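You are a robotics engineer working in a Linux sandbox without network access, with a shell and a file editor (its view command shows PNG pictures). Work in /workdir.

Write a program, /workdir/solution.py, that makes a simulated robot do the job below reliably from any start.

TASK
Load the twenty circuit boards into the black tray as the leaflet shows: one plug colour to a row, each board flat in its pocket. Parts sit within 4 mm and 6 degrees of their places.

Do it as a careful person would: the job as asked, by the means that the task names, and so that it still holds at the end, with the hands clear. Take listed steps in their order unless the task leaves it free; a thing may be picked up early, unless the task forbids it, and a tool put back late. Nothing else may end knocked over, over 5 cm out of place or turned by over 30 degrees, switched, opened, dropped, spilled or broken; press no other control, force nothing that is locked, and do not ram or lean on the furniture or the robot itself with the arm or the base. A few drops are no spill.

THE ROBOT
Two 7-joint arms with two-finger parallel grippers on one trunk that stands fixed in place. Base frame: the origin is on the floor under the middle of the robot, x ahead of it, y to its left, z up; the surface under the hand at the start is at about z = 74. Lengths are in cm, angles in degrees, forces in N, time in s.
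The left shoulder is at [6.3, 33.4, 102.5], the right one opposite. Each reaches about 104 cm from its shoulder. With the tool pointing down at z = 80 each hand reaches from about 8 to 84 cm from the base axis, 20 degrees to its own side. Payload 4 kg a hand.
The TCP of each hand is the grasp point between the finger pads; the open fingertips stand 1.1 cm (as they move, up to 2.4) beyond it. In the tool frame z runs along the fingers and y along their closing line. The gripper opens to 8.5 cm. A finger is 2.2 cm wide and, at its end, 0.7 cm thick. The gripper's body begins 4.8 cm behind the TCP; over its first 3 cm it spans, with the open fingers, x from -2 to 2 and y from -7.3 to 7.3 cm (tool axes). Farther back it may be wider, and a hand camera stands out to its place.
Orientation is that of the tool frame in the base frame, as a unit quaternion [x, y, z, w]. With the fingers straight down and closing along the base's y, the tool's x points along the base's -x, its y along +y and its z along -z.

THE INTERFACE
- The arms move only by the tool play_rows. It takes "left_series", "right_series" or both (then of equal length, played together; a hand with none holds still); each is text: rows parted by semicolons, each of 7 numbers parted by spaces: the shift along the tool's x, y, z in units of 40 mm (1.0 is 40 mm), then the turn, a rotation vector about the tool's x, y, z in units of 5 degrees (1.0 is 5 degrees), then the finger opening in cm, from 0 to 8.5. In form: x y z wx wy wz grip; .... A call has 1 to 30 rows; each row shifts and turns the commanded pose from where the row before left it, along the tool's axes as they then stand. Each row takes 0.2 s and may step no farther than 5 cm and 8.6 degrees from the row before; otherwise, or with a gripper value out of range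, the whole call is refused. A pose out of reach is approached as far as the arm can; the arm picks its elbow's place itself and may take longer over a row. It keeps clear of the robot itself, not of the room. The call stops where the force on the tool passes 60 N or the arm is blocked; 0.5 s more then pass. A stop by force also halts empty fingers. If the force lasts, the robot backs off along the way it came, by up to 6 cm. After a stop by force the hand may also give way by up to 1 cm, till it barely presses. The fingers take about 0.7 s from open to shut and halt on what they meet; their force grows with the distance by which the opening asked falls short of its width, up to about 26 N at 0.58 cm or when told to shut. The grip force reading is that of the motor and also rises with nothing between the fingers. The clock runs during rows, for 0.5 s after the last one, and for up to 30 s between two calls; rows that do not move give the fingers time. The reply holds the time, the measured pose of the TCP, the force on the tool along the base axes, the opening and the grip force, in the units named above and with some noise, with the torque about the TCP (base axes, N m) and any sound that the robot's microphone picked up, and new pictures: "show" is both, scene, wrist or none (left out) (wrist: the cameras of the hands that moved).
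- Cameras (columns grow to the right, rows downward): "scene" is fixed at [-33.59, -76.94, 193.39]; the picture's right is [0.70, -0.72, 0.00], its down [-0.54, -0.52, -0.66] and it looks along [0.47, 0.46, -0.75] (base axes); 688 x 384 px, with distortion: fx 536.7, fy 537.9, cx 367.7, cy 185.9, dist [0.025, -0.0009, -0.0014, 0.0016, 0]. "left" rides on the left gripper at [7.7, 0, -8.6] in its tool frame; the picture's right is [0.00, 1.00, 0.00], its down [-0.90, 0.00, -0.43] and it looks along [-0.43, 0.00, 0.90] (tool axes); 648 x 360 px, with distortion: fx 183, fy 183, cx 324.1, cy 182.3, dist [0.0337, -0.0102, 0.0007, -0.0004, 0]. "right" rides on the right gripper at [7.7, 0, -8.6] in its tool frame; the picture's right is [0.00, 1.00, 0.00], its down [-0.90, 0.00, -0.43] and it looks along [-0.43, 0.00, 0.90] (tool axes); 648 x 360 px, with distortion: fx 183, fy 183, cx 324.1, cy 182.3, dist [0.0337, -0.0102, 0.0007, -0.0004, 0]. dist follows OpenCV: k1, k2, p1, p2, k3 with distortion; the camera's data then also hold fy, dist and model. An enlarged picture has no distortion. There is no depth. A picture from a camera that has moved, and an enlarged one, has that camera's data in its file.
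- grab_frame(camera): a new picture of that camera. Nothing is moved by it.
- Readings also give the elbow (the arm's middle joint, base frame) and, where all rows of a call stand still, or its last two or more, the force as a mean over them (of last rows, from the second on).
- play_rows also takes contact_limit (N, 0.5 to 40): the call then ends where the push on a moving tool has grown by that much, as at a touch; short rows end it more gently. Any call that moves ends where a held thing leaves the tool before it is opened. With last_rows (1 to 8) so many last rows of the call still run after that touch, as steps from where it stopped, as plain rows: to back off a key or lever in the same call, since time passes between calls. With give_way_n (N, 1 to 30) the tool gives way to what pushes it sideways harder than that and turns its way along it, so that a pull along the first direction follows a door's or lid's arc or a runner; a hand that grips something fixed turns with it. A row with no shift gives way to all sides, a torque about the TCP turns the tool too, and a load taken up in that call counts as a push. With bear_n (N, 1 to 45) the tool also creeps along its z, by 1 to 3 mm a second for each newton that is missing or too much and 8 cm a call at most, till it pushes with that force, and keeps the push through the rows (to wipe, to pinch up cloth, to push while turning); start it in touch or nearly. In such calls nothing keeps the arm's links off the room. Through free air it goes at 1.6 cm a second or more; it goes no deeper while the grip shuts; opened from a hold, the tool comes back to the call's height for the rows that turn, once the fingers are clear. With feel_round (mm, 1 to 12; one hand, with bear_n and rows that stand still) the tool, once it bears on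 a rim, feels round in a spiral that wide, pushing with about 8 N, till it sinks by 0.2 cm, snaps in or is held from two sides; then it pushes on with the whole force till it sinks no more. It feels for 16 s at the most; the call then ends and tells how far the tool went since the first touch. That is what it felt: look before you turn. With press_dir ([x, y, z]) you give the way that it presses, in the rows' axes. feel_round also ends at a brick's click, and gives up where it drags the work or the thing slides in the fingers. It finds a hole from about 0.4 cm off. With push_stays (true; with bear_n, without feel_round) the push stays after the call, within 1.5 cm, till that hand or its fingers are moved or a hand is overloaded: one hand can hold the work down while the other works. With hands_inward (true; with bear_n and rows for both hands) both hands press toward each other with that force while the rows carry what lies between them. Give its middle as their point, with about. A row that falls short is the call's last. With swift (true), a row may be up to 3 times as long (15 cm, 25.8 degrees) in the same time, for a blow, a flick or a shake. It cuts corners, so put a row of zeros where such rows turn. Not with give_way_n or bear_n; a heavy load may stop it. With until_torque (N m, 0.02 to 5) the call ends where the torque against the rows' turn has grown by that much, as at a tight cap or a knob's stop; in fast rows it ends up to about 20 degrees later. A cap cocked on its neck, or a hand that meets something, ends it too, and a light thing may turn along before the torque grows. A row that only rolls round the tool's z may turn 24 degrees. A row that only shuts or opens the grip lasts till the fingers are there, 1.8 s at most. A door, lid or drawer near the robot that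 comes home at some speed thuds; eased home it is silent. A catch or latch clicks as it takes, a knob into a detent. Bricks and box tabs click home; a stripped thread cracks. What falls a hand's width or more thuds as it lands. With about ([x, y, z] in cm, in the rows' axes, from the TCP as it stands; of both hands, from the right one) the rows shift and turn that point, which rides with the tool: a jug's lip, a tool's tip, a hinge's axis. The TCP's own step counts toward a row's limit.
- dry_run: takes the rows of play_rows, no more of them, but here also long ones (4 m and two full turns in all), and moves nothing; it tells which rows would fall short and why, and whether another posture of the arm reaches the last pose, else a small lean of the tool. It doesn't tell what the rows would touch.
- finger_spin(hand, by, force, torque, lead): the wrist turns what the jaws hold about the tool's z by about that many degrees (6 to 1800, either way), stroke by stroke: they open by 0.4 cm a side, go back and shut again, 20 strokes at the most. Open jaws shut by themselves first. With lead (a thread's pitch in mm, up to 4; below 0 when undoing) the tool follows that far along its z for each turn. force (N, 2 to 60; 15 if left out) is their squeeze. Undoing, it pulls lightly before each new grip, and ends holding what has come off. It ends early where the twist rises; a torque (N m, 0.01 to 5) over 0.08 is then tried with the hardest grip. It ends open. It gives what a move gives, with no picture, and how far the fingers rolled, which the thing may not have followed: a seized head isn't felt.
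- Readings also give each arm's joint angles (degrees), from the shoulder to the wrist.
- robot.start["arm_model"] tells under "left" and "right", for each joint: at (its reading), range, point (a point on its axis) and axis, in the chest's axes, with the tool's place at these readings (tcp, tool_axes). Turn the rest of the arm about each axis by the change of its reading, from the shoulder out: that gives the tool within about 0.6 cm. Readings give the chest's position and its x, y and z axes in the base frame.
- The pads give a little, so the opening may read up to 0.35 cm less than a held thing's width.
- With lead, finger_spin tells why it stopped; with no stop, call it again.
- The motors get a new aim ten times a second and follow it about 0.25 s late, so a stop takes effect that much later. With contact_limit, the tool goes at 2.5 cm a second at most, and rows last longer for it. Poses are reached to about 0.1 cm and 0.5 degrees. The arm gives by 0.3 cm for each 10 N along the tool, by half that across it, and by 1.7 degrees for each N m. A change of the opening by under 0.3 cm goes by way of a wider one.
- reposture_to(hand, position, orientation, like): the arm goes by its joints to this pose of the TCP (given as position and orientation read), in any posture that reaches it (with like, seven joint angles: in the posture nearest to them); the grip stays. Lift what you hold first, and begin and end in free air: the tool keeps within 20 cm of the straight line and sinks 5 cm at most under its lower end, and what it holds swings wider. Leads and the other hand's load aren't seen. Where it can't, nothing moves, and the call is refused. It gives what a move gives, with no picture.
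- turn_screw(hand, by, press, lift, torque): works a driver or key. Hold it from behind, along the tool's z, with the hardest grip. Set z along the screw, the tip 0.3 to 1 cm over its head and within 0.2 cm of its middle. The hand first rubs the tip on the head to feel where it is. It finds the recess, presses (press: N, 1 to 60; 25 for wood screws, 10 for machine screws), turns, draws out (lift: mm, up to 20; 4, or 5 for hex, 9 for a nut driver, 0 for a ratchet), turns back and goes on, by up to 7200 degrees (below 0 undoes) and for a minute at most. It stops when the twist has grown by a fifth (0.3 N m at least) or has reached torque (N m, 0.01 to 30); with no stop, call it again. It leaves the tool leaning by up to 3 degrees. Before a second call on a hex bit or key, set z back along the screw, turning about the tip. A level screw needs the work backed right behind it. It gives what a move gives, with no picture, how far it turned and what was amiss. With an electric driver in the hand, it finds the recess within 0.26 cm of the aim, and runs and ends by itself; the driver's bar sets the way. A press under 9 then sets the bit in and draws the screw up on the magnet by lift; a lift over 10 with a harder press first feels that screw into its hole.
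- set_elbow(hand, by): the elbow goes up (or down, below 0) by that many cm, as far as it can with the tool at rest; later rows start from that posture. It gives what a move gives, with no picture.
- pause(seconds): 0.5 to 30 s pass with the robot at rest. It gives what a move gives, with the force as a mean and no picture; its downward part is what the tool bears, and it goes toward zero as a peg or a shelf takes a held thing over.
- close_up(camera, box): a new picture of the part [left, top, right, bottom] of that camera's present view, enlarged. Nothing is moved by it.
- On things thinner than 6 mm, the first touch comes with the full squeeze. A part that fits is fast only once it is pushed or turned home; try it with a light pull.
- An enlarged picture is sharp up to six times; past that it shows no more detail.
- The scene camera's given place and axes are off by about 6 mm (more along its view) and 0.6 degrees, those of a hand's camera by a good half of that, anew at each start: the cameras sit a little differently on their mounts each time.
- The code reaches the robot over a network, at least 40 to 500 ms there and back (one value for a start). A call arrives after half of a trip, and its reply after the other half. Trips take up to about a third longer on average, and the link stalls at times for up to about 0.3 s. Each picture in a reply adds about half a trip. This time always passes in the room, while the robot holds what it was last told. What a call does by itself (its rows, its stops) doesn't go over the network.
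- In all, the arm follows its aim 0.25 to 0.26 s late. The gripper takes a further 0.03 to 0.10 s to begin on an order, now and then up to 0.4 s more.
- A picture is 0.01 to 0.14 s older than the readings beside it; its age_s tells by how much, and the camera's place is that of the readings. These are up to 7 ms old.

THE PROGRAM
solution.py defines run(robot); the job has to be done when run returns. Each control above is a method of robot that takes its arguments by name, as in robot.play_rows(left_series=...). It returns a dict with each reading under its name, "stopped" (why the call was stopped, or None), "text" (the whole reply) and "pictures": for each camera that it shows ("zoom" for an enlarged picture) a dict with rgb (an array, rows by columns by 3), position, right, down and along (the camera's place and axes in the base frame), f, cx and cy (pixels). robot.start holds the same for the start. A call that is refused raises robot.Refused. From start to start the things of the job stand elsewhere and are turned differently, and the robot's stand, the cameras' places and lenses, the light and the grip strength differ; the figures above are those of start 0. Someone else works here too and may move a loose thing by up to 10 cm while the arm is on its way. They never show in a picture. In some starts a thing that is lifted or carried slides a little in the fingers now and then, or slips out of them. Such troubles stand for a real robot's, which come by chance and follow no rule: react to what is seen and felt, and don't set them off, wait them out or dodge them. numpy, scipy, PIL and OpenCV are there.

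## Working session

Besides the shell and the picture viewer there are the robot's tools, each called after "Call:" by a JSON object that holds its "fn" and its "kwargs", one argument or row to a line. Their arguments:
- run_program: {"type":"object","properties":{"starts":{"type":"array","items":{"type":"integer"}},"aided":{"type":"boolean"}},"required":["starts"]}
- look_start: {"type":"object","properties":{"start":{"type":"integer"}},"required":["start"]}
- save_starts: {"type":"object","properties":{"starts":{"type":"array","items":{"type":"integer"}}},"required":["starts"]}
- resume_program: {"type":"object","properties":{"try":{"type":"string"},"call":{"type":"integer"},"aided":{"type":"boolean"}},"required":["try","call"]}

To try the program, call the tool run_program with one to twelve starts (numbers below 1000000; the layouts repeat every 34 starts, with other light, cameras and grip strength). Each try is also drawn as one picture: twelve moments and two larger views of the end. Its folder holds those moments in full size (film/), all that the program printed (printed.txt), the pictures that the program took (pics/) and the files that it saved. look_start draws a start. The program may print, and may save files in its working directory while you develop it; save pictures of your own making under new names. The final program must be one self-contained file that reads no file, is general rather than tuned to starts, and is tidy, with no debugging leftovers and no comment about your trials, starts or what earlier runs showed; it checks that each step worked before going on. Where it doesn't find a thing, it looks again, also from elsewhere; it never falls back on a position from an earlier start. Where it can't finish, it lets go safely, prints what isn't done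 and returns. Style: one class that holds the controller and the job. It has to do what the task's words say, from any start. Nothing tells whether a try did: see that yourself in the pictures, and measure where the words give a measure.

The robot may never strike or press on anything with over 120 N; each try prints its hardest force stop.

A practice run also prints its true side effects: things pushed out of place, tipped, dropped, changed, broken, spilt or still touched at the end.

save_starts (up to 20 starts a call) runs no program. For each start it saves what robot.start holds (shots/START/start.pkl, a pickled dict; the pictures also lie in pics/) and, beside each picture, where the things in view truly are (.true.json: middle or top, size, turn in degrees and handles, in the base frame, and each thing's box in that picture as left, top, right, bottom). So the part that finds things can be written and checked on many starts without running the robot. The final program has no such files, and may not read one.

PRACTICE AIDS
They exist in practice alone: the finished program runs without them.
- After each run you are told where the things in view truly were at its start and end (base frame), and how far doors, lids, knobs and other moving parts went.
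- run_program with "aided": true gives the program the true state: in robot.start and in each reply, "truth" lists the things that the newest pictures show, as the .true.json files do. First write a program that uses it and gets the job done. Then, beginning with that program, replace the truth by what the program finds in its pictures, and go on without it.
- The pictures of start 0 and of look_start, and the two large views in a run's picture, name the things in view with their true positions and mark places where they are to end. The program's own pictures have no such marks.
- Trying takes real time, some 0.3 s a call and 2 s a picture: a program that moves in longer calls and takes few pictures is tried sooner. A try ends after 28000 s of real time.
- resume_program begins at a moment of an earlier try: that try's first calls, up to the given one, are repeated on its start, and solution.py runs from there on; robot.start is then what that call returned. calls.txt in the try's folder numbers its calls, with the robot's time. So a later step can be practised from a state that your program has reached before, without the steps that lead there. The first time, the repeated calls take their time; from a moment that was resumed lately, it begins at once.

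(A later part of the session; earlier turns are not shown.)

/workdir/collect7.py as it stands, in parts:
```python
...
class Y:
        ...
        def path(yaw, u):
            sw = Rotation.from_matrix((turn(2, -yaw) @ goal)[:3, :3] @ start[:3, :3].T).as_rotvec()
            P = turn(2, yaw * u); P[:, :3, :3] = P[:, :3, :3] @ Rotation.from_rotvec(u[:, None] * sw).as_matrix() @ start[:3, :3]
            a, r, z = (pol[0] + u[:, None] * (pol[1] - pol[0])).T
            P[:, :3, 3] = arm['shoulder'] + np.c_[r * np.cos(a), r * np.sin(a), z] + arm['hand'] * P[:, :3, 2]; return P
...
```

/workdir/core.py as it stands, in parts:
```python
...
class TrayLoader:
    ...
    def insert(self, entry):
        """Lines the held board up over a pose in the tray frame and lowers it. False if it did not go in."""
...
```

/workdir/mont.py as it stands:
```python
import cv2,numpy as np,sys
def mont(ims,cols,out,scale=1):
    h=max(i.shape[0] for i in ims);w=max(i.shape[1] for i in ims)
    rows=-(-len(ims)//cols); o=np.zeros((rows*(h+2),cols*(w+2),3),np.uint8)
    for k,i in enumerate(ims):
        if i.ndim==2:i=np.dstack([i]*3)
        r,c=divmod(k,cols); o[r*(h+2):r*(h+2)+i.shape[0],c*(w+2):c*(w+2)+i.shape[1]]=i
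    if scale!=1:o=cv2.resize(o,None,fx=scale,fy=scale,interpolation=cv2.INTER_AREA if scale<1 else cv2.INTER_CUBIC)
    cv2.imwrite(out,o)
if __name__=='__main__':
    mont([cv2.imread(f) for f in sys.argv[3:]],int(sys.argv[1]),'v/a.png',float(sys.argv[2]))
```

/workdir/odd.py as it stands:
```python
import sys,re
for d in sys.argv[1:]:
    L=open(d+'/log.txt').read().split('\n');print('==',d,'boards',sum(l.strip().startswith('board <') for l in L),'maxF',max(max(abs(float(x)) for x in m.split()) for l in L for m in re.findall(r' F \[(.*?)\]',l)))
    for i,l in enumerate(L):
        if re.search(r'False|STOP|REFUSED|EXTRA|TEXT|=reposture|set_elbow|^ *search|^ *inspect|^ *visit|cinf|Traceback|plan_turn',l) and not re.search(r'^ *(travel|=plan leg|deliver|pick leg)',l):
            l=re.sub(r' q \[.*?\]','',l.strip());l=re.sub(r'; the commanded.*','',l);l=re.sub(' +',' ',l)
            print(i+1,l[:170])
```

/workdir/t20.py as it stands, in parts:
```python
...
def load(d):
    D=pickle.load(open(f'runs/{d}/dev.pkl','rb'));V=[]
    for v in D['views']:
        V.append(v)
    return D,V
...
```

```bash
cd /workdir && sed -n 1250,1570p core.py
```

```text
        return poses[self.free_at(heights, poses, 0.6)]

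    def best_leg(self, board, heights, picks, targets, extra, gap=APPROACH_GAP):
        """The cheapest of the picks and targets, where each target has an extra cost for each hand."""
        legs = [SimpleNamespace(cost=np.inf)]
        for hand, added in zip(HANDS, np.broadcast_to(extra, (len(HANDS), len(targets)))):
            costs, gaps = picks[hand]
            grips = np.flatnonzero(np.isfinite(costs))
            if len(grips) and len(targets):
                kinds, kind_of = np.unique(self.grips.kind[grips], return_inverse=True)
                total = self.grip_costs(hand, heights, targets, kinds, gap)[:, kind_of] + costs[grips] + added[:, None]
                index, choice = np.unravel_index(total.argmin(), total.shape)
                legs.append(SimpleNamespace(cost=total.min(), board=board, hand=hand, grip=grips[choice],
                                            gap=gaps[grips[choice]], target=targets[index], to_pocket=False))
        return cheapest(legs)

    def plan(self, board):
        """The next leg for a board: a hand, a grip, and a pocket or else a place to lay it down."""
        heights, plain, picks = self.height_map(without=board), self.grips.plain, {}
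        for hand in HANDS:
            roomy = self.grip_costs(hand, heights, board.pose, slice(None))
            tight = self.grip_costs(hand, heights, board.pose, slice(None), TIGHT_GAP)
            picks[hand] = np.minimum(roomy, tight + 4.0), np.where(np.isfinite(roomy), APPROACH_GAP, TIGHT_GAP)
        entries = self.entries(heights, board.colour)
        if not len(entries):
            return SimpleNamespace(cost=np.inf)
        order = 0.7 * np.arange(len(entries))
        leg = self.best_leg(board, heights, picks, entries, [order, order[::-1]], TIGHT_GAP)
        leg.to_pocket = True
        if leg.cost > 4.5:
            places = self.resting_places(heights, on_deck=True)
            onward = [self.grip_costs(hand, heights, places, plain)
                      + self.grip_costs(hand, heights, entries, plain, TIGHT_GAP).min(0) for hand in HANDS]
            leg = cheapest([leg, self.best_leg(board, heights, picks, places, np.min(onward, (0, 2)) + 3.0)])
        if leg.cost > 9.0 and board.pose[2, 2] < 0.95:
            leg = cheapest([leg, self.plan_turn(board, heights, picks)])
        return leg

    def plan_turn(self, board, heights, picks):
        """A leg that sets a board on an edge from which it tips face up, or else takes it, lying as
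        it does, to where there is room for that."""
        places = self.resting_places(heights, on_deck=False)
        distances = np.linalg.norm(places[:, :3, 3] - board.pose[:3, 3], axis=1) / 20
        for angle in (25.0, 42.0, 58.0):
            targets = (places[:, None] @ tipped_poses(angle)).reshape(-1, 4, 4)
            leg = self.best_leg(board, heights, picks, targets, np.repeat(distances, 4))
            if np.isfinite(leg.cost):
                return leg
        lying = turn(2, -bearing(board.pose[:3, 0])) @ shift(*-board.pose[:3, 3]) @ board.pose
        targets = places @ raised(lying, -moved(lying, board_points())[:, 2].min())
        turning = np.flatnonzero((self.grips.pose[:, 2, 2] < 0.6) & ((lying @ self.grips.pose)[:, 2, 2] < -0.3))
        onward = np.min([self.grip_costs(hand, heights, targets, turning) + 8 * self.grips.pose[turning, 2, 2]
                         for hand in HANDS], (0, 2))
        return self.best_leg(board, heights, picks, targets, onward + distances)

    def plan_push(self, board):
        """A stroke of shut fingers against the plug of a board that no grip suits, toward open room."""
        heights, plug, points = self.height_map(without=board), moved(board.pose, PLUG).mean(0), hand_points(0.0, 0.0)
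        ways = turn(2, np.arange(0.0, 360.0, 15.0))
        around = (moved(board.pose, board_points()) + 2.5 * ways[::3, None, :3, 0]).reshape(-1, 3)
        crowding = (height_over(heights, around + 4.0 * ways[:, None, :3, 0]) < -0.2).mean(1)
        ends = moved(np.linalg.inv(self.bench), plug + 5.0 * ways[:, :3, 0])
        useful = (crowding < 0.9 * (height_over(heights, around) < -0.2).mean()) & inside(ends, BENCH, -7.0)
        if not (useful.any() and len(self.entries(heights, board.colour))):
            return SimpleNamespace(cost=np.inf)
        choices = itertools.product(np.flatnonzero(useful), (-1, 0, 1), range(0, 360, 30), range(-40, 41, 20))
        way, aside, yaw, lean = np.array(list(choices)).T
        along, up = np.linspace(-3.8, 2.2, 5)[:, None], FINGER_HALF * abs(np.sin(np.radians(lean))) - 0.4
        tools = (shift(*plug) @ ways[way] @ shift(along, aside, up) @ turn(2, yaw) @ turn(1, lean) @ DOWN
                 @ shift(0.0, 0.0, -fingertip(0.0)))
        gaps = np.minimum(clearance(self.height_map(), tools[0], points), clearance(heights, tools, points).min(0))
        cost = np.where(gaps < 0.1, np.inf, 50 * crowding[way] + abs(aside) + abs(lean) / 100)
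        strokes = []
        for hand in HANDS:
            total = cost + self.failure_costs(tools[0]) + posture(self.arms[hand], tools[[0, -1]]).cost.max(0) / 3
            start, end = tools[[0, -1], total.argmin()]
            strokes.append(SimpleNamespace(cost=total.min(), board=board, hand=hand, grip=None, start=start, end=end))
        return cheapest(strokes)

    # -------- handling

    def holding(self):
        held = self.held
        return -0.6 < self.readings[held.hand + "_opening"] - held.width < 0.7

    def held_pose(self):
        return self.tool(self.held.hand) @ np.linalg.inv(self.held.grip)

    def measure_held(self):
        """Finds how the board sits in the fingers, if the grip shows it to the camera. False if it is not there."""
        held = self.held
        if not (self.holding() and held.in_view):
            return self.holding()
        tool, view = self.tool(held.hand), self.picture_of_board(held.hand, self.held_pose())
        pivot = shift(0.0, 0.0, fingertip(held.width) - 0.5)
        for swing in (0.0, 25.0, -25.0, 50.0, -50.0):
            guess = tool @ pivot @ turn(1, swing) @ np.linalg.inv(held.grip @ pivot)
            pose = fit_board(view, self.pattern, guess)
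            if pose is not None and np.linalg.norm(moved(pose, PLUG).mean(0) - (tool @ pivot)[:3, 3]) < 2.2:
                held.grip = np.linalg.inv(pose) @ tool
                return True
        return False

    def standoff(self, pose, direction):
        """How far the tool has to back off from a pose along a direction before it can open wide."""
        distances = np.arange(4.0, 14.0, 0.5)
        poses = shift(*np.outer(direction, distances)) @ pose
        clear = clearance(self.height_map(), poses, hand_points(0.0, FULL_OPENING)) > 0.7
        return distances[np.argmax(clear) if clear.any() else -1]

    def reach_for(self, leg):
        """Brings the open fingers round the board. False if the leg has to be planned anew."""
        hand, board, grip = leg.hand, leg.board, self.grips.pose[leg.grip]
        expected, colour, goal = board.pose, board.colour, board.pose @ grip
        back = board.pose[:3, 2] if board.pose[2, 2] > 0.95 else -goal[:3, 2]
        distance = self.standoff(goal, back)
        if not self.go(hand, shift(*distance * back) @ goal):
            self.failures.append(goal)
            return False
        if self.grips.kind[leg.grip] in self.grips.plain and not self.find_again(hand, board):
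            self.failures.append(goal)
            return False
        if board.colour != colour or board.pocket is not None or not near(expected, board.pose, 0.8, 8.0):
            return False
        goal = board.pose @ grip
        self.set_fingers(hand, self.grips.width[leg.grip] + leg.gap)
        if (self.settle(hand, shift(*(distance - 2.2) * back) @ goal, [(0.0, 0.0, 2.0)], 0.15)
                and (self.feel_to(hand, goal) or near(self.tool(hand), goal, 0.3, 2.0))):
            return True
        self.failures.append(goal)
        self.back_off(hand, back)
        self.visit(board)
        self.search([goal[:3, 3]])
        return False

    def pick(self, leg):
        """Grips a board and lifts it. False if the leg has to be planned anew."""
        hand, board, width = leg.hand, leg.board, self.grips.width[leg.grip]
        if not self.reach_for(leg):
            return False
        self.set_fingers(hand, max(width - SQUEEZE, 0.0))
        self.forget(board)
        start = self.tool(hand)
        self.held = SimpleNamespace(board=board, hand=hand, width=width, grip=np.linalg.inv(board.pose) @ start,
                                    in_view=self.grips.kind[leg.grip] in self.grips.plain)
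        place = between(self.tray, board.pose)[:2]
        outward = np.sign(place) * (abs(place) > RIM_INNER)
        if self.holding() and outward.any() and self.over_tray(moved(board.pose, board_points()), 0.5).any():
            # The rim overhangs the tray's wall: come out from under it first.
            self.straight(hand, shift(*self.tray[:3, :3] @ np.r_[1.8 * outward, 0.5]) @ start, 1.0)
        if self.holding() and self.straight(hand, raised(self.tool(hand), 3.0), 1.5) and self.measure_held():
            return True
        self.failures.append(start)
        if self.holding():
            self.feel_to(hand, raised(self.tool(hand), start[2, 3] - self.tool(hand)[2, 3]))
        self.release(leg.gap)
        return False

    def push(self, stroke):
        hand, start = stroke.hand, stroke.start
        if self.go(hand, raised(start, self.standoff(start, UP))):
            self.set_fingers(hand, 0.0)
            if self.feel_to(hand, start):
                self.feel_to(hand, stroke.end)
                self.straight(hand, shift(*(start - stroke.end)[:3, 3] / 10) @ self.tool(hand))
            self.back_off(hand, UP)
        self.failures.append(start)
        self.visit(stroke.board)

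    def insert(self, entry):
        """Lines the held board up over a pose in the tray frame and lowers it. False if it did not go in."""
        held, hand, deck = self.held, self.held.hand, self.tray[2, 3]
        if not (self.go(hand, raised(self.tray @ entry, 4.0) @ held.grip) and self.measure_held()):
            return False
        tray_seen = self.track_tray(self.picture(hand, WIDE_VIEW))
        goal = self.tray @ entry @ held.grip
        level = raised(goal, -entry[2, 3])
        if not ((self.straight(hand, raised(level, 1.3)) if tray_seen else self.feel_to(hand, raised(level, 0.6)))
                and self.settle(hand, raised(level, 0.4), moved(np.linalg.inv(held.grip), BOARD_CORNERS), 0.09)):
            return False
        gap = clearance(self.height_map(), goal, hand_points(held.width, held.width + TIGHT_GAP))
        self.feel_to(hand, raised(goal, max(0.15 - gap, 0.05 - ENTRY_HEIGHT)))
        return self.measure_held() and moved(self.held_pose(), BOARD_CORNERS)[:, 2].max() < deck - 0.2

    def lay_down(self, pose):
        """Sets the held board down gently at a pose. False if it did not get there."""
        hand = self.held.hand
        if not self.go(hand, raised(pose, 3.0) @ self.held.grip):
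            return False
        self.measure_held()
        goal = pose @ self.held.grip
        if self.holding() and self.straight(hand, raised(goal, 1.5)):
            self.feel_to(hand, goal)
        return self.holding()

    def deliver(self, leg):
        """Carries the held board to the leg's target and lets go of it there, or else takes it back."""
        hand, origin, entry = leg.hand, leg.board.pose, np.linalg.inv(self.tray) @ leg.target
        for x, y in ((0.0, 0.0), (0.0, 0.0), (-0.12, 0.12), (0.12, -0.12), (-0.12, -0.12), (0.12, 0.12)):
            done = self.insert(entry @ shift(x, y, 0.0)) if leg.to_pocket else self.lay_down(leg.target)
            if done or not self.holding():
                break
        else:
            self.failures.append(leg.target @ self.grips.pose[self.grips.kind[leg.grip]])
            self.lay_down(origin)
        if self.holding():
            self.release(TIGHT_GAP if leg.to_pocket else APPROACH_GAP)
            if leg.to_pocket and not done:
                self.find_tray()
            return
        last = self.held_pose()[:3, 3]
        self.held = None
        self.back_off(hand, UP)
        self.search(np.linspace(last, origin[:3, 3], int(np.linalg.norm(last - origin[:3, 3]) / 16) + 2))

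    def back_off(self, hand, direction):
        self.straight(hand, shift(*self.standoff(self.tool(hand), direction) * direction) @ self.tool(hand))
        self.set_fingers(hand, FULL_OPENING)

    def release(self, gap):
        """Lets go, backs off and looks where the board has come to rest."""
        hand, board = self.held.hand, self.held.board
        if self.holding():
            board.pose = self.held_pose()
        self.set_fingers(hand, min(max(self.held.width, self.readings[hand + "_opening"]) + gap, FULL_OPENING))
        self.held = None
        self.boards.append(board)
        self.back_off(hand, UP)
        if not self.is_seated(hand, board):
            self.visit(board)

    # -------- the job

    def next_leg(self, colour):
        """A leg, or else a push, for a loose board of a colour, or None. Boards that lie on something go first."""
        def rank(board):
            place = board.pose[:3, 3]
            failures = sum(np.linalg.norm(failure[:3, 3] - place) < 7.0 for failure in self.failures)
            return failures // 3, place[2] < self.table + 0.4, self.nearest_hand(place) in self.parked, place[0]

        loose = sorted((board for board in self.boards if board.colour == colour and board.pocket is None), key=rank)
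        legs = itertools.chain(map(self.plan, loose), map(self.plan_push, loose))
        return next((leg for leg in legs if np.isfinite(leg.cost)), None)

    def load_row(self, colour):
        for _ in range(8 * COLUMNS):
            leg = self.next_leg(colour)
            if leg is None and self.free_pockets(colour):
                self.recount(colour)
                leg = self.next_leg(colour)
            if leg is None:
                return
            if leg.grip is None:
                self.push(leg)
            elif self.pick(leg):
                self.deliver(leg)

    def check_tray(self):
        """Looks at every loaded board once more."""
        for colour in COLOURS:
            middle = self.seats[self.row_of(colour), :3, 3].mean(0)
            hand = self.nearest_hand(middle)
            row = [board for board in self.boards if board.pocket in self.row_of(colour)]
            if row and self.face(hand, middle, 24.0, -bearing(middle - self.arms[hand].shoulder)):
                if not self.track_tray(self.picture(hand)):
                    self.find_tray()
                row = [board for board in row if not self.is_seated(hand, board)]
            for board in row:
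                self.visit(board)

    def missing(self):
        counts = {colour: len(self.free_pockets(colour)) for colour in COLOURS}
        return ", ".join(f"{count} {colour}" for colour, count in counts.items() if count)

    def work(self):
        self.find_tray()
        self.survey()
        self.learn_boards()
        for _ in range(3):
            self.failures = []
            self.recount()
            for colour in COLOURS:
                self.load_row(colour)
            self.check_tray()
            if not self.missing():
                return

    def finish(self):
        """Sets down whatever is still held, right where it is, and takes both hands clear."""
        if self.held:
            hand = self.held.hand
            self.feel_to(hand, raised(self.tool(hand), self.table - self.held_pose()[2, 3]))
            self.set_fingers(hand, self.held.width + TIGHT_GAP)
            self.held = None
            self.back_off(hand, UP)
        for hand in HANDS:
            self.park(hand)

    def run(self):
        for stage in (self.work, self.finish):
            try:
                stage()
            except NotFound as trouble:
                print(trouble)
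            except self.robot.Refused as refusal:
                print(f"The robot refused a call: {refusal}")
        if self.missing():
            print(f"Not done. Boards missing from their rows: {self.missing()}.")
        else:
            print("All twenty boards sit in their pockets.")


def run(robot):
    TrayLoader(robot).run()
```

```bash
cd /workdir && OMP_NUM_THREADS=1 python3 odd.py runs/019_* 2>&1 | cut -c1-220 | head -120
```

```text
== runs/019_start104 boards 19 maxF 4.4
28 =reposture True
57 =reposture True
162 search list25
437 inspect [ 33.64 -37.84 75.23]
857 #468 t814.5 set_elbow right rows1 [ 63.78 -16.28 85.22] F [ 0.7 -0.4 -0.1] o 3.51 g 39.7
1019 #537 t936.7 set_elbow left rows1 [52.84 5.62 85.09] F [ 0.2 0. -0.1] o 3.53 g 39.3
1182 #609 t1058.7 play_rows right rows14 [ 54.94 -33.72 86.42] F [-0.3 4.4 1.1] o 2.35 g 0.1 STOP stopped in row 9 (right hand): the held thing left the tool
1183 =travel False
1184 =insert False
1187 search arr(3, 3)
1193 inspect [ 55.87 -43.39 75.27]
1266 =pick False
1455 #726 t1263.5 play_rows left rows20 [46.65 18.41 86.7 ] F [-0.3 -0.2 -0.2] o 2.32 g 0.1 EXTRA heard=thud
1456 #727 t1264.5 play_rows left rows20 [46.59 18.33 86.68] F [ 0.1 -0.1 0.8] o 2.32 g 0.1 STOP stopped in row 1 (left hand): the held thing left the tool
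1457 =travel False
1458 =insert False
1461 search arr(3, 3)
1467 inspect [52.46 18.19 75.07]
== runs/019_start108 boards 19 maxF 2.6
28 =reposture True
57 =reposture True
165 search list25
211 inspect [28.51 53.7 75.39]
993 #486 t687.7 play_rows right rows22 [ 63.22 -24.79 86.45] F [-0.4 0.5 0.9] o 2.32 g 0.0 STOP stopped in row 19 (right hand): the held thing left the tool
994 =travel False
995 =insert False
998 search arr(3, 3)
1004 inspect [ 69.78 -31.37 74.96]
1158 #557 t782.0 play_rows right rows5 [42.28 -6.45 82.11] F [0.8 0.8 2.6] o 2.33 g 0.5 STOP stopped in row 4 (right hand): the force on the tool changed by as much as was ask
1159 =feel_to False
1161 =measure_held False
1162 =insert False
1165 search arr(5, 3)
1172 inspect [36.87 -7.14 79.53]
== runs/019_start113 boards 20 maxF 2.2
27 =reposture True
56 =reposture True
1115 #536 t764.2 set_elbow left rows1 [41.6 13.25 84.95] F [ 1. -0.7 -0.8] o 3.52 g 41.8
== runs/019_start117 boards 20 maxF 2.5
28 =reposture True
200 visit <white P(69.78 41.39 74.14 y60.0 t0.0) pk=None>
992 #476 t698.0 play_rows right rows24 [ 67.05 -29.22 86.79] F [-0.6 0.4 0.1] o 2.31 g 0.0 STOP stopped in row 1 (right hand): the held thing left the tool
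993 =travel False
994 =insert False
997 search arr(3, 3)
1003 inspect [ 72.99 -31.72 75.17]
1304 #609 t876.1 play_rows left rows30 [81.85 23.33 85.81] F [0.3 0. 1.9] o 2.32 g 0.0 STOP stopped in row 8 (left hand): the held thing left the tool
1305 =travel False
1306 =insert False
1309 search [[85.67 23.88 82.25] [86.81 25.92 74.14]]
1315 inspect [85.08 26.93 75.2 ]
== runs/019_start122 boards 19 maxF 3.0
28 =reposture True
57 =reposture True
165 search list25
186 inspect [38.61 42.49 75.13]
223 #153 t280.0 play_rows left rows27 [59.88 28.63 86.63] F [-0.2 -0.3 -0.1] o 2.32 g 0.0 STOP stopped in row 8 (left hand): the held thing left the tool
224 =travel False
225 =insert False
228 search [[62.52 26.78 82.98] [64.63 31.51 74. ]]
234 inspect [62.55 25.85 74.97]
591 =measure_held False
599 visit <orange P(67.73 -55.81 74.06 y142.7 t0.0) pk=None>
608 =pick False
848 #424 t783.8 set_elbow left rows1 [53.3 15.73 85.28] F [0.6 0. 0.3] o 3.47 g 30.9
962 #477 t883.4 set_elbow right rows1 [ 52.38 -13.79 85.54] F [-0.5 -1. 0.1] o 3.5 g 30.4
== runs/019_start126 boards 19 maxF 1.9
28 =reposture True
57 =reposture True
162 search list25
304 inspect [ 29.63 -51.57 75.26]
1142 #560 t870.0 play_rows right rows18 [ 37.91 -17.98 86.79] F [-0.3 0. 0. ] o 2.33 g 0.1 STOP stopped in row 8 (right hand): the held thing left the tool
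1143 =travel False
1144 =insert False
1147 search arr(4, 3)
1153 inspect [ 34.61 -18.94 75.55]
1194 #585 t916.8 set_elbow left rows1 [41.83 20.65 85.22] F [ 0.4 -0.5 -0.1] o 3.49 g 30.9
== runs/019_start129 boards 20 maxF 1.7
28 =reposture True
57 =reposture True
== runs/019_start131 boards 20 maxF 3.5
28 =reposture True
57 =reposture True
1009 #492 t765.9 set_elbow left rows1 [42.04 15.69 85.11] F [ 1.2 -0.1 -0.2] o 3.53 g 26.4
1227 #589 t926.9 set_elbow right rows1 [ 41.94 -13.65 85.09] F [-0.2 0.2 1. ] o 3.5 g 26.8
```

```bash
cd /workdir && cat ev.py sv.py dev.py | head -190; python3 ev.py 019_start122 575 625 | cut -c1-230; python3 ev.py 019_start104 1245 1290 | cut -c1-230
```

```text
import sys,re
d=sys.argv[1];a,b=int(sys.argv[2]),int(sys.argv[3]);pat=sys.argv[4] if len(sys.argv)>4 else r'DROP|STOP|^ *fits|^ *pick |=pick False|^ *push|^ *search|=search|^ *inspect|=inspect False|^ *recount|^ *visit|cinf|=measure False|=measure_held False|^ *load_row|=insert False'
L=open('runs/'+d+'/log.txt').read().split('\n')
for i,l in enumerate(L[a:b],a+1):
    if re.search(pat,l):
        l=re.sub(r' q \[.*?\]','',l.strip());l=re.sub(r'; the commanded.*','',l);l=re.sub(' +',' ',l);l=l.replace(' pk=None','').replace('stopped in ','').replace('the force on the tool changed by as much as was asked','touch')
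        l=re.sub(r'\[([\d, ]{20,})\]',lambda m:str(sorted(set(map(int,m.group(1).split(','))))[::-1][:5]),l);l=re.sub(r'(\d\.\d)\d',r'\1',l)
        print(i,l[:190])
import sys,pickle,cv2,numpy as np
from types import SimpleNamespace
from mont import mont
def load(d):
    D=pickle.load(open(d+'/dev.pkl','rb'));return D
def view(D,n):
    p=D['views'][n];rgb=np.float32(cv2.imdecode(p['jpg'],1)[...,::-1])
    return SimpleNamespace(n=n,rgb=rgb,grey=rgb.mean(2),**{k:v for k,v in p.items() if k!='jpg'})
if __name__=='__main__':
    ims=[];cols=int(sys.argv[1]);H=int(sys.argv[2])
    for a in sys.argv[3:]:
        if not a[0].isdigit(): D=load(a);continue
        r=list(map(int,a.split('-')))
        for n in range(r[0],r[-1]+1):
            im=cv2.imdecode(D['views'][n]['jpg'],1);s=min(H/im.shape[0],1.8*H/im.shape[1]);im=cv2.resize(im,None,fx=s,fy=s,interpolation=cv2.INTER_AREA)
            cv2.putText(im,str(n),(3,16),0,.55,(0,255,255),1);ims.append(im)
    mont(ims,cols,'v/a.png')


# ======================================================================= development wrapper
import pickle, time, traceback, functools
np.set_printoptions(precision=2, suppress=True, linewidth=200)
LIMIT = __LIMIT__

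def show(v):
    if isinstance(v, np.ndarray) and v.shape == (4, 4):
        if v[2, 2] < -0.2:
            return "T(%.2f %.2f %.2f y%.1f t%.1f)" % (*v[:3, 3], yaw_of(v @ DOWN), arccos(-v[2, 2]))
        return "P(%.2f %.2f %.2f y%.1f t%.1f)" % (*v[:3, 3], yaw_of(v), arccos(v[2, 2]))
    if isinstance(v, np.ndarray):
        return " ".join(str(v).split()) if v.size < 9 else "arr%s" % (v.shape,)
    if isinstance(v, SimpleNamespace):
        if hasattr(v, "rgb"):
            return "view%d" % v.n
        if hasattr(v, "colour"):
            return "<%s %s pk=%s>" % (v.colour, show(v.pose), v.pocket)
        if hasattr(v, "end"):
            return "push<c%.1f %s %s %s -> %s>" % (v.cost, show(v.board), v.hand, show(v.start), show(v.end))
        if hasattr(v, "target"):
            return "leg<c%.1f %s %s g%d(side%d lean%d var%d) -> %s pk=%s>" % (v.cost, show(v.board), v.hand, v.grip, v.grip % 92 // 23, (v.grip % 23 - 11) * 5, v.grip // 92, show(v.target), v.to_pocket)
        return "ns cinf"
    if isinstance(v, (list, tuple)):
        return "[" + ",".join(map(show, v)) + "]" if len(v) < 5 else "list%d" % len(v)
        return "dict"
    if isinstance(v, (float, np.floating)):
        return "%.2f" % v
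    return str(v)

LOG = open("log.txt", "w")
DEPTH = [0]
def log(*a):
    LOG.write("  " * DEPTH[0] + " ".join(map(str, a)) + "\n"); LOG.flush()

class Spy:
    def __init__(s, robot):
        s.r = robot; s.start = robot.start; s.Refused = robot.Refused; s.n = 0; s.t = 0.0; s.fmax = 0
    def __getattr__(s, name):
        def call(**kw):
            s.n += 1
            try:
                rep = getattr(s.r, name)(**kw)
            except s.Refused as e:
                log("#%d %s REFUSED %s" % (s.n, name, e)); raise
            if name == "dry_run":
                if "fall short" in rep["text"]: log("#%d dry_run" % s.n, rep["text"][:260].replace("\n", " "))
            elif name not in ("close_up", "grab_frame"):
                h = kw.get("hand") or ("left" if "left_series" in kw else "right")
                s.t = rep["time_s"]
                rows = kw.get(h + "_series", "")
                log("#%d t%.1f %s %s rows%d" % (s.n, s.t, name, h, rows.count(";") + 1), np.array(rep[h + "_position"]), "F", np.array(rep[h + "_force"]), "o", rep[h + "_opening"], "g", rep[h + "_grasp_force"],
                    "q", np.round(rep[h + "_joint angles"]).astype(int), "STOP " + str(rep["stopped"]) if rep["stopped"] else "",
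                    *["EXTRA %s=%s" % (k, v) for k, v in rep.items() if k not in s.start and "joints allow" not in k and "mean force" not in k and k != "truth"])
                for line in rep["text"].split("\n"):
                    if line.split(":")[0] not in rep and line.strip(): log("   TEXT", line[:300])
            return rep
        return call

def traced(f):
    @functools.wraps(f)
    def g(self, *a, **k):
        log(f.__name__, *map(show, a), *["%s=%s" % (x, show(y)) for x, y in k.items()])
        DEPTH[0] += 1
        try:
            r = f(self, *a, **k)
        finally:
            DEPTH[0] -= 1
        extra = show(a[1]) if f.__name__ == "measure" else ""
        if f.__name__ == "measure" and r and a[1].colour and self.over_tray(a[1].pose[:3, 3]):
            d = min((between(s, a[1].pose) for s in self.seats), key=lambda d: np.hypot(*d[:2])); extra += " seat " + str(d)
        if f.__name__ == "measure_held" and r:
            extra = show(self.tool(self.held.hand) @ np.linalg.inv(self.held.grip)) + " dgrip " + str(between(np.linalg.inv(self.g0), np.linalg.inv(self.held.grip)))
        log("=" + f.__name__, show(r), extra)
        return r
    return g

class Done(Exception): pass

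_distinct = distinct
def distinct(view, fits):
    r = _distinct(view, fits); log("fits view%d" % view.n, [int(f[0]) for f in fits], *map(show, r)); return r
_fit_tray = fit_tray
def fit_tray(views, guess, calibrate):
    r = _fit_tray(views, guess, calibrate); c = r[2]
    seen = np.average(pocket_middles(), 0, c.sum(1) + 1e-9)
    log("TRAYFIT view%d n%d" % (views[0].n, len(views)), between(guess, r[0])[[0, 1, 5]], "local", (moved(r[0], seen) - moved(guess, seen))[:2], "sum %.2f min %.2f" % (c.sum(0).min(), c.sum(1).min())); return r
_spot_tray = spot_tray
def spot_tray(views, deck):
    r = _spot_tray(views, deck); log("TRAYSPOT", *map(show, views), *map(show, r)); return r
_shades = plug_shades
def plug_shades(view, pose):
    r = _shades(view, pose)
    if r is not None: SHADES.append((view.n, pose, r))
    return r
SHADES = []

class Dev(TrayLoader):
    views = []; picks = 0
    def picture(self, hand, box=CLEAR_VIEW):
        v = super().picture(hand, box); v.n = len(self.views)
        self.views.append(dict(hand=hand, jpg=cv2.imencode(".jpg", np.uint8(v.rgb[..., ::-1]), [1, 95])[1], camera=v.camera, focal=v.focal, centre=v.centre, tool=self.tool(hand), call=self.robot.n))
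        return v
    def measure_held(self, *a, **k):
        self.g0 = self.held.grip
        return super().measure_held(*a, **k)
    def pick(self, leg):
        self.picks += 1
        if self.picks > LIMIT: raise Done()
        return super().pick(leg)
    def learn_boards(self):
        for b in self.boards: log("board", show(b), "%.2f" % b.score)
        log("tray", show(self.tray), [between(np.eye(4), m) for m in self.mounts.values()], show(self.easels))
        p = self.robot.start["pictures"]["scene"]; cam = shift(*p["position"]); cam[:3, :3] = np.c_[p["right"], p["down"], p["along"]]
        px = project(SimpleNamespace(camera=cam, focal=p["f"], centre=np.array([p["cx"], p["cy"]])), moved(self.easels[0], [(0, 21, 0), (0, -21, 0), (14, 21, 27), (14, -21, 27)]))
        try: cv2.imwrite("leaflet.png", self.robot.close_up(camera="scene", box=[int(x) for x in (*np.clip(px.min(0), 0, 9999), *np.minimum(px.max(0), p["rgb"].shape[1::-1]))])["pictures"]["zoom"]["rgb"][..., ::-1])
        except Exception as e: log(e)
        return super().learn_boards()

for _n in "travel reposture find_tray survey learn_boards measure search inspect strays plan plan_turn plan_push push measure_held pick insert lay_down deliver release load_row check_tray settle feel_to recount visit".split():
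    if hasattr(Dev, _n): setattr(Dev, _n, traced(getattr(Dev, _n)))

def run(robot):
    spy = Spy(robot); job = Dev(spy); t0 = time.time(); c0 = time.process_time()
    try:
        job.run()
    except Done:
        print("limit")
    except Exception:
        print(traceback.format_exc()[-500:]); log(traceback.format_exc())
    for b in job.boards: log("end", show(b), "" if b.pocket is None else between(job.seats[b.pocket], b.pose))
    pickle.dump(dict(views=job.views, tray=job.tray, mounts=job.mounts, pattern=job.pattern, boards=job.boards, easels=job.easels, shades=SHADES), open("dev.pkl", "wb"))
    print("picks", job.picks, "calls", spy.n, "pics", len(job.views), "sim %.0f real %.0f cpu %.0f" % (spy.t, time.time() - t0, time.process_time() - c0))
579 fits view81 [52] P(67.9 -55.6 74.1 y142.1 t0.1)
591 =measure_held False
597 fits view82 [54] P(67.7 -55.8 74.0 y142.7 t0.2)
599 visit <orange P(67.7 -55.8 74.0 y142.7 t0.0)>
604 fits view83 [54] P(67.7 -55.8 74.0 y142.7 t0.5)
608 =pick False
611 pick leg<c0.3 <orange P(67.7 -55.8 74.0 y142.7 t0.0)> right g34(side1 lean0 var0) -> P(60.5 -7.4 77.5 y-0.1 t0.0) pk=True>
616 fits view84 [53] P(67.8 -55.7 74.0 y142.7 t0.3)
1252 fits view189 [53] P(49.6 -17.1 77.1 y0.2 t0.4)
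1258 pick leg<c0.0 <blue P(55.7 -43.8 74.3 y-53.1 t4.5)> right g10(side0 lean-5 var0) -> P(49.4 -9.9 77.5 y0.0 t0.0) pk=True>
1264 fits view190 [0, 53, 53] P(56.2 -44.5 74.0 y-52.4 t0.3)
1266 =pick False
1269 pick leg<c0.0 <blue P(56.2 -44.5 74.0 y-52.4 t0.0)> right g10(side0 lean-5 var0) -> P(49.4 -9.9 77.5 y0.0 t0.0) pk=True>
1274 fits view191 [53] P(56.1 -44.5 74.0 y-52.4 t0.2)
1286 fits view192 [51] P(56.3 -44.5 77.0 y-52.2 t0.4)
```

View /workdir/runs/019_start108/film.png

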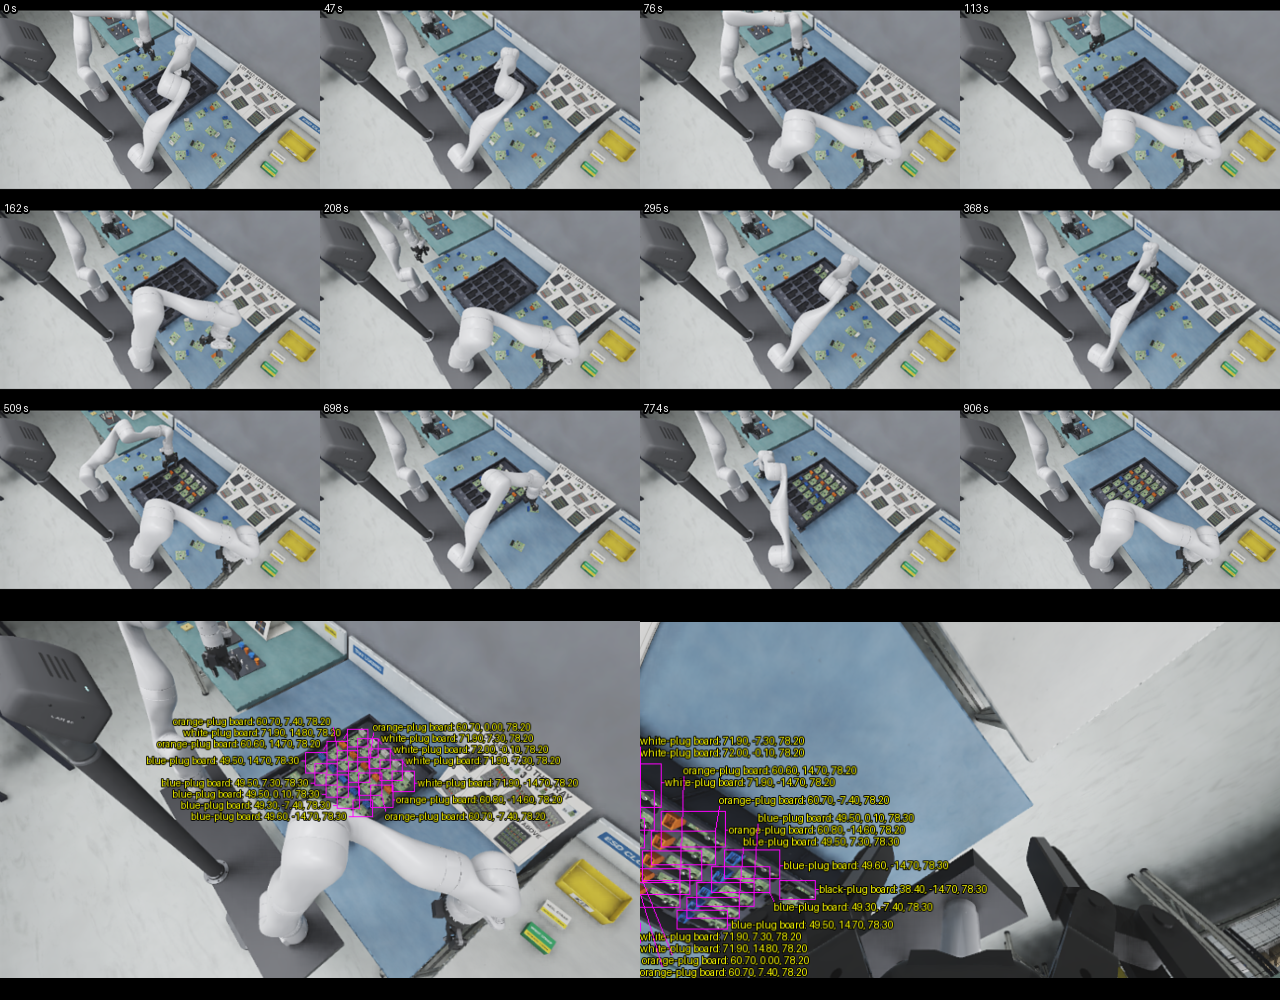

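```bash
cd /workdir && sed -n 572,600p runs/019_start122/log.txt | cut -c1-200; for d in runs/019_*; do echo $d; grep "^end <black" $d/log.txt | sed 's/.*pk=//' | tr '\n' ' '; echo; done; ls runs/019_start108/pics | tail -30; cat mont.py
```

```text
  plan <orange P(67.86 -55.67 74.00 y144.0 t0.0) pk=None>
  =plan leg<c0.1 <orange P(67.86 -55.67 74.00 y144.0 t0.0) pk=None> right g11(side0 lean0 var0) -> P(60.55 -7.41 77.50 y-0.1 t0.0) pk=True> 
  pick leg<c0.1 <orange P(67.86 -55.67 74.00 y144.0 t0.0) pk=None> right g11(side0 lean0 var0) -> P(60.55 -7.41 77.50 y-0.1 t0.0) pk=True>
    travel right T(64.55 -54.44 81.46 y144.0 t0.0)
      #309 t577.2 play_rows right rows17 [ 64.38 -54.44  81.35] F [ 0.8 -0.3  1.2] o 8.52 g 0.1 q [-34  59 -33  62  30  67 -33] 
    =travel True 
    measure right <orange P(67.86 -55.67 74.00 y144.0 t0.0) pk=None>
      fits view81 [52] P(67.93 -55.64 74.10 y142.1 t0.1)
    =measure True <orange P(67.93 -55.64 74.09 y142.1 t0.0) pk=None>
    #311 t579.8 play_rows right rows2 [ 64.38 -54.43  81.44] F [-0.4  0.8  0.1] o 4.94 g 0.2 q [-34  59 -33  62  30  67 -33] 
    settle right T(64.67 -54.29 79.35 y142.1 t0.0) [[0.00,0.00,2.00]] 0.15
      #312 t581.5 play_rows right rows4 [ 64.69 -54.38  79.25] F [-0.2  0.6  0.6] o 4.94 g 0.1 q [-33  61 -32  62  30  65 -35] 
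    =settle True 
    feel_to right T(64.67 -54.29 77.55 y142.1 t0.0)
      #313 t583.7 play_rows right rows6 [ 64.56 -54.33  77.65] F [-0.6 -0.3  0. ] o 4.94 g 0.2 q [-33  62 -31  63  30  63 -35] 
    =feel_to True 
    #314 t585.5 play_rows right rows2 [ 64.6  -54.28  77.72] F [0.2 0.9 0.2] o 3.52 g 30.4 q [-33  62 -31  63  30  63 -36] 
    #315 t587.5 play_rows right rows5 [ 64.72 -54.17  80.67] F [-0.1  0.3 -0.1] o 2.31 g 0.0 q [-33  60 -31  62  29  66 -35] 
    measure_held
    =measure_held False 
    release 1.40
      #316 t589.2 play_rows right rows2 [ 64.69 -54.19  80.64] F [ 0.4 -0.1  0.7] o 4.92 g 0.0 q [-33  60 -31  62  29  66 -35] 
      #317 t591.0 play_rows right rows4 [ 64.6  -54.09  84.71] F [ 0.5 -0.2  0.7] o 4.92 g 0.1 q [-33  57 -33  60  29  71 -35] 
      #318 t592.7 play_rows right rows2 [ 64.59 -54.1   84.67] F [-0.2 -0.1  0.1] o 8.52 g 0.2 q [-33  57 -33  60  29  71 -35] 
      measure right <orange P(67.93 -55.64 74.09 y142.1 t0.0) pk=None>
        fits view82 [54] P(67.73 -55.82 74.07 y142.7 t0.2)
      =measure True <orange P(67.73 -55.81 74.06 y142.7 t0.0) pk=None>
      visit <orange P(67.73 -55.81 74.06 y142.7 t0.0) pk=None>
        travel right T(62.28 -51.96 85.64 y144.7 t6.5)
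runs/019_start104
19> [-0.01  0.01  0.   -0.01  0.01  0.66] 15> [-0.09  0.07  0.06  0.05  0.01 -1.13] 16> [-0.1   0.04  0.01  0.03  0.01  0.39] 17> [-0.04 -0.02  0.    0.    0.01  0.24] 18> [ 0.09 -0.1   0.   -0.02  0.01 -0.44] 
runs/019_start108
19> [ 0.04 -0.13 -0.   -0.   -0.03 -0.26] 18> [-0.05  0.16  0.   -0.   -0.01  0.12] 15> [-0.01 -0.02  0.    0.19 -0.01 -0.18] 16> [-0.04  0.01  0.    0.03  0.   -0.71] 17> [ 0.04  0.03  0.    0.   -0.   -0.04] 
runs/019_start113
19> [ 0.   -0.15  0.   -0.01 -0.03 -1.29] 15> [-0.   -0.08  0.03  0.05 -0.01  0.29] 16> [0.03 0.02 0.   0.03 0.   0.02] 17> [-0.22  0.11  0.    0.    0.   -0.09] 18> [-0.04 -0.1   0.   -0.   -0.01  0.1 ] 
runs/019_start117
19> [ 0.07 -0.07  0.01 -0.02  0.01  0.08] 15> [-0.    0.08  0.    0.01  0.01  0.19] 16> [0.06 0.08 0.   0.01 0.01 0.03] 17> [-0.02 -0.09  0.    0.    0.01  1.33] 18> [ 0.05 -0.21  0.01 -0.01  0.01  0.36] 
runs/019_start122
19> [ 0.02  0.09  0.15 -0.01  0.02 -0.23] 15> [-0.26  0.07  0.15  0.01  0.01  0.06] 16> [-0.01  0.03  0.13  0.01  0.    0.38] 17> [-0.06 -0.15  0.13  0.   -0.    0.32] 18> [ 0.05 -0.04  0.15  0.   -0.01 -0.26] 
runs/019_start126
15> [-0.07 -0.02  0.08 -0.01  0.02  0.07] 16> [ 0.05 -0.09  0.07  0.    0.   -0.03] 17> [ 0.21 -0.03  0.05  0.   -0.   -0.52] 18> [ 0.08 -0.07  0.07 -0.   -0.01 -0.16] 19> [ 0.   -0.15  0.08 -0.01 -0.03 -0.51] 
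runs/019_start129
19> [ 0.11 -0.    0.11  0.    0.01  0.75] 15> [-0.07 -0.1   0.06 -0.01  0.   -0.19] 16> [-0.02 -0.08  0.06 -0.    0.    0.16] 17> [0.11 0.03 0.08 0.   0.   0.1 ] 18> [ 0.03 -0.11  0.09  0.    0.01  0.94] 
runs/019_start131
15> [-0.   -0.14  0.09  0.01 -0.01  0.31] 16> [-0.01 -0.08  0.08  0.01 -0.01 -0.18] 17> [-0.03 -0.09  0.06  0.   -0.    0.05] 18> [ 0.03 -0.02  0.05  0.01  0.   -0.07] 19> [ 0.05 -0.16  0.04  0.01  0.01  0.16] 
699_zoom.json
699_zoom.png
700_zoom.json
700_zoom.png
701_zoom.json
701_zoom.png
704_zoom.json
704_zoom.png
705_zoom.json
705_zoom.png
706_zoom.json
706_zoom.png
707_zoom.json
707_zoom.png
708_zoom.json
708_zoom.png
709_zoom.json
709_zoom.png
712_zoom.json
712_zoom.png
713_zoom.json
713_zoom.png
714_zoom.json
714_zoom.png
715_zoom.json
715_zoom.png
716_zoom.json
716_zoom.png
717_zoom.json
717_zoom.png
import cv2,numpy as np,sys
def mont(ims,cols,out,scale=1):
    h=max(i.shape[0] for i in ims);w=max(i.shape[1] for i in ims)
    rows=-(-len(ims)//cols); o=np.zeros((rows*(h+2),cols*(w+2),3),np.uint8)
    for k,i in enumerate(ims):
        if i.ndim==2:i=np.dstack([i]*3)
        r,c=divmod(k,cols); o[r*(h+2):r*(h+2)+i.shape[0],c*(w+2):c*(w+2)+i.shape[1]]=i
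    if scale!=1:o=cv2.resize(o,None,fx=scale,fy=scale,interpolation=cv2.INTER_AREA if scale<1 else cv2.INTER_CUBIC)
    cv2.imwrite(out,o)
if __name__=='__main__':
    mont([cv2.imread(f) for f in sys.argv[3:]],int(sys.argv[1]),'v/a.png',float(sys.argv[2]))
```

```bash
cd /workdir && cat runs/019_start108/pics/712_zoom.json; echo; cat > endcheck.py <<'E'
# montage of the last wide view of the near (black) row of each run
import sys,glob,cv2,json,numpy as np,os
from mont import mont
ims=[]
for d in sys.argv[2:]:
    fs=sorted(glob.glob(d+'/pics/*_zoom.png'),key=lambda f:int(os.path.basename(f).split('_')[0]))
    ref=cv2.imread(fs[0]).shape; f0=json.load(open(fs[0][:-3]+'json'))
    for f in fs[::-1]:
        im=cv2.imread(f); j=json.load(open(f[:-3]+'json'))
        if im.shape==ref and abs(j['f']/f0['f']-1)<0.05: break
    im=cv2.resize(im,(640,int(640*im.shape[0]/im.shape[1])),interpolation=cv2.INTER_AREA)
    cv2.putText(im,d.split('/')[-1],(3,16),0,.55,(0,255,255),1); ims.append(im)
mont(ims,int(sys.argv[1]),'v/a.png')
E
python3 endcheck.py 2 runs/019_*; python3 - <<'E'
import glob,cv2
import sys; sys.path.insert(0,'/workdir')
from mont import mont
ims=[cv2.resize(cv2.imread(f),(480,480),interpolation=cv2.INTER_AREA) for f in sorted(glob.glob('/workdir/runs/019_*/leaflet.png'))]
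mont(ims,4,'/workdir/v/b.png')
E
```

```text
{"position": [38.47, 0.14, 101.09], "right": [-0.0076, -1.0, -0.0025], "down": [-0.9447, 0.0064, 0.3279], "along": [-0.3278, 0.0048, -0.9447], "f": 328.3, "cx": 323.7, "cy": 320.3, "age_s": 0.133}
```

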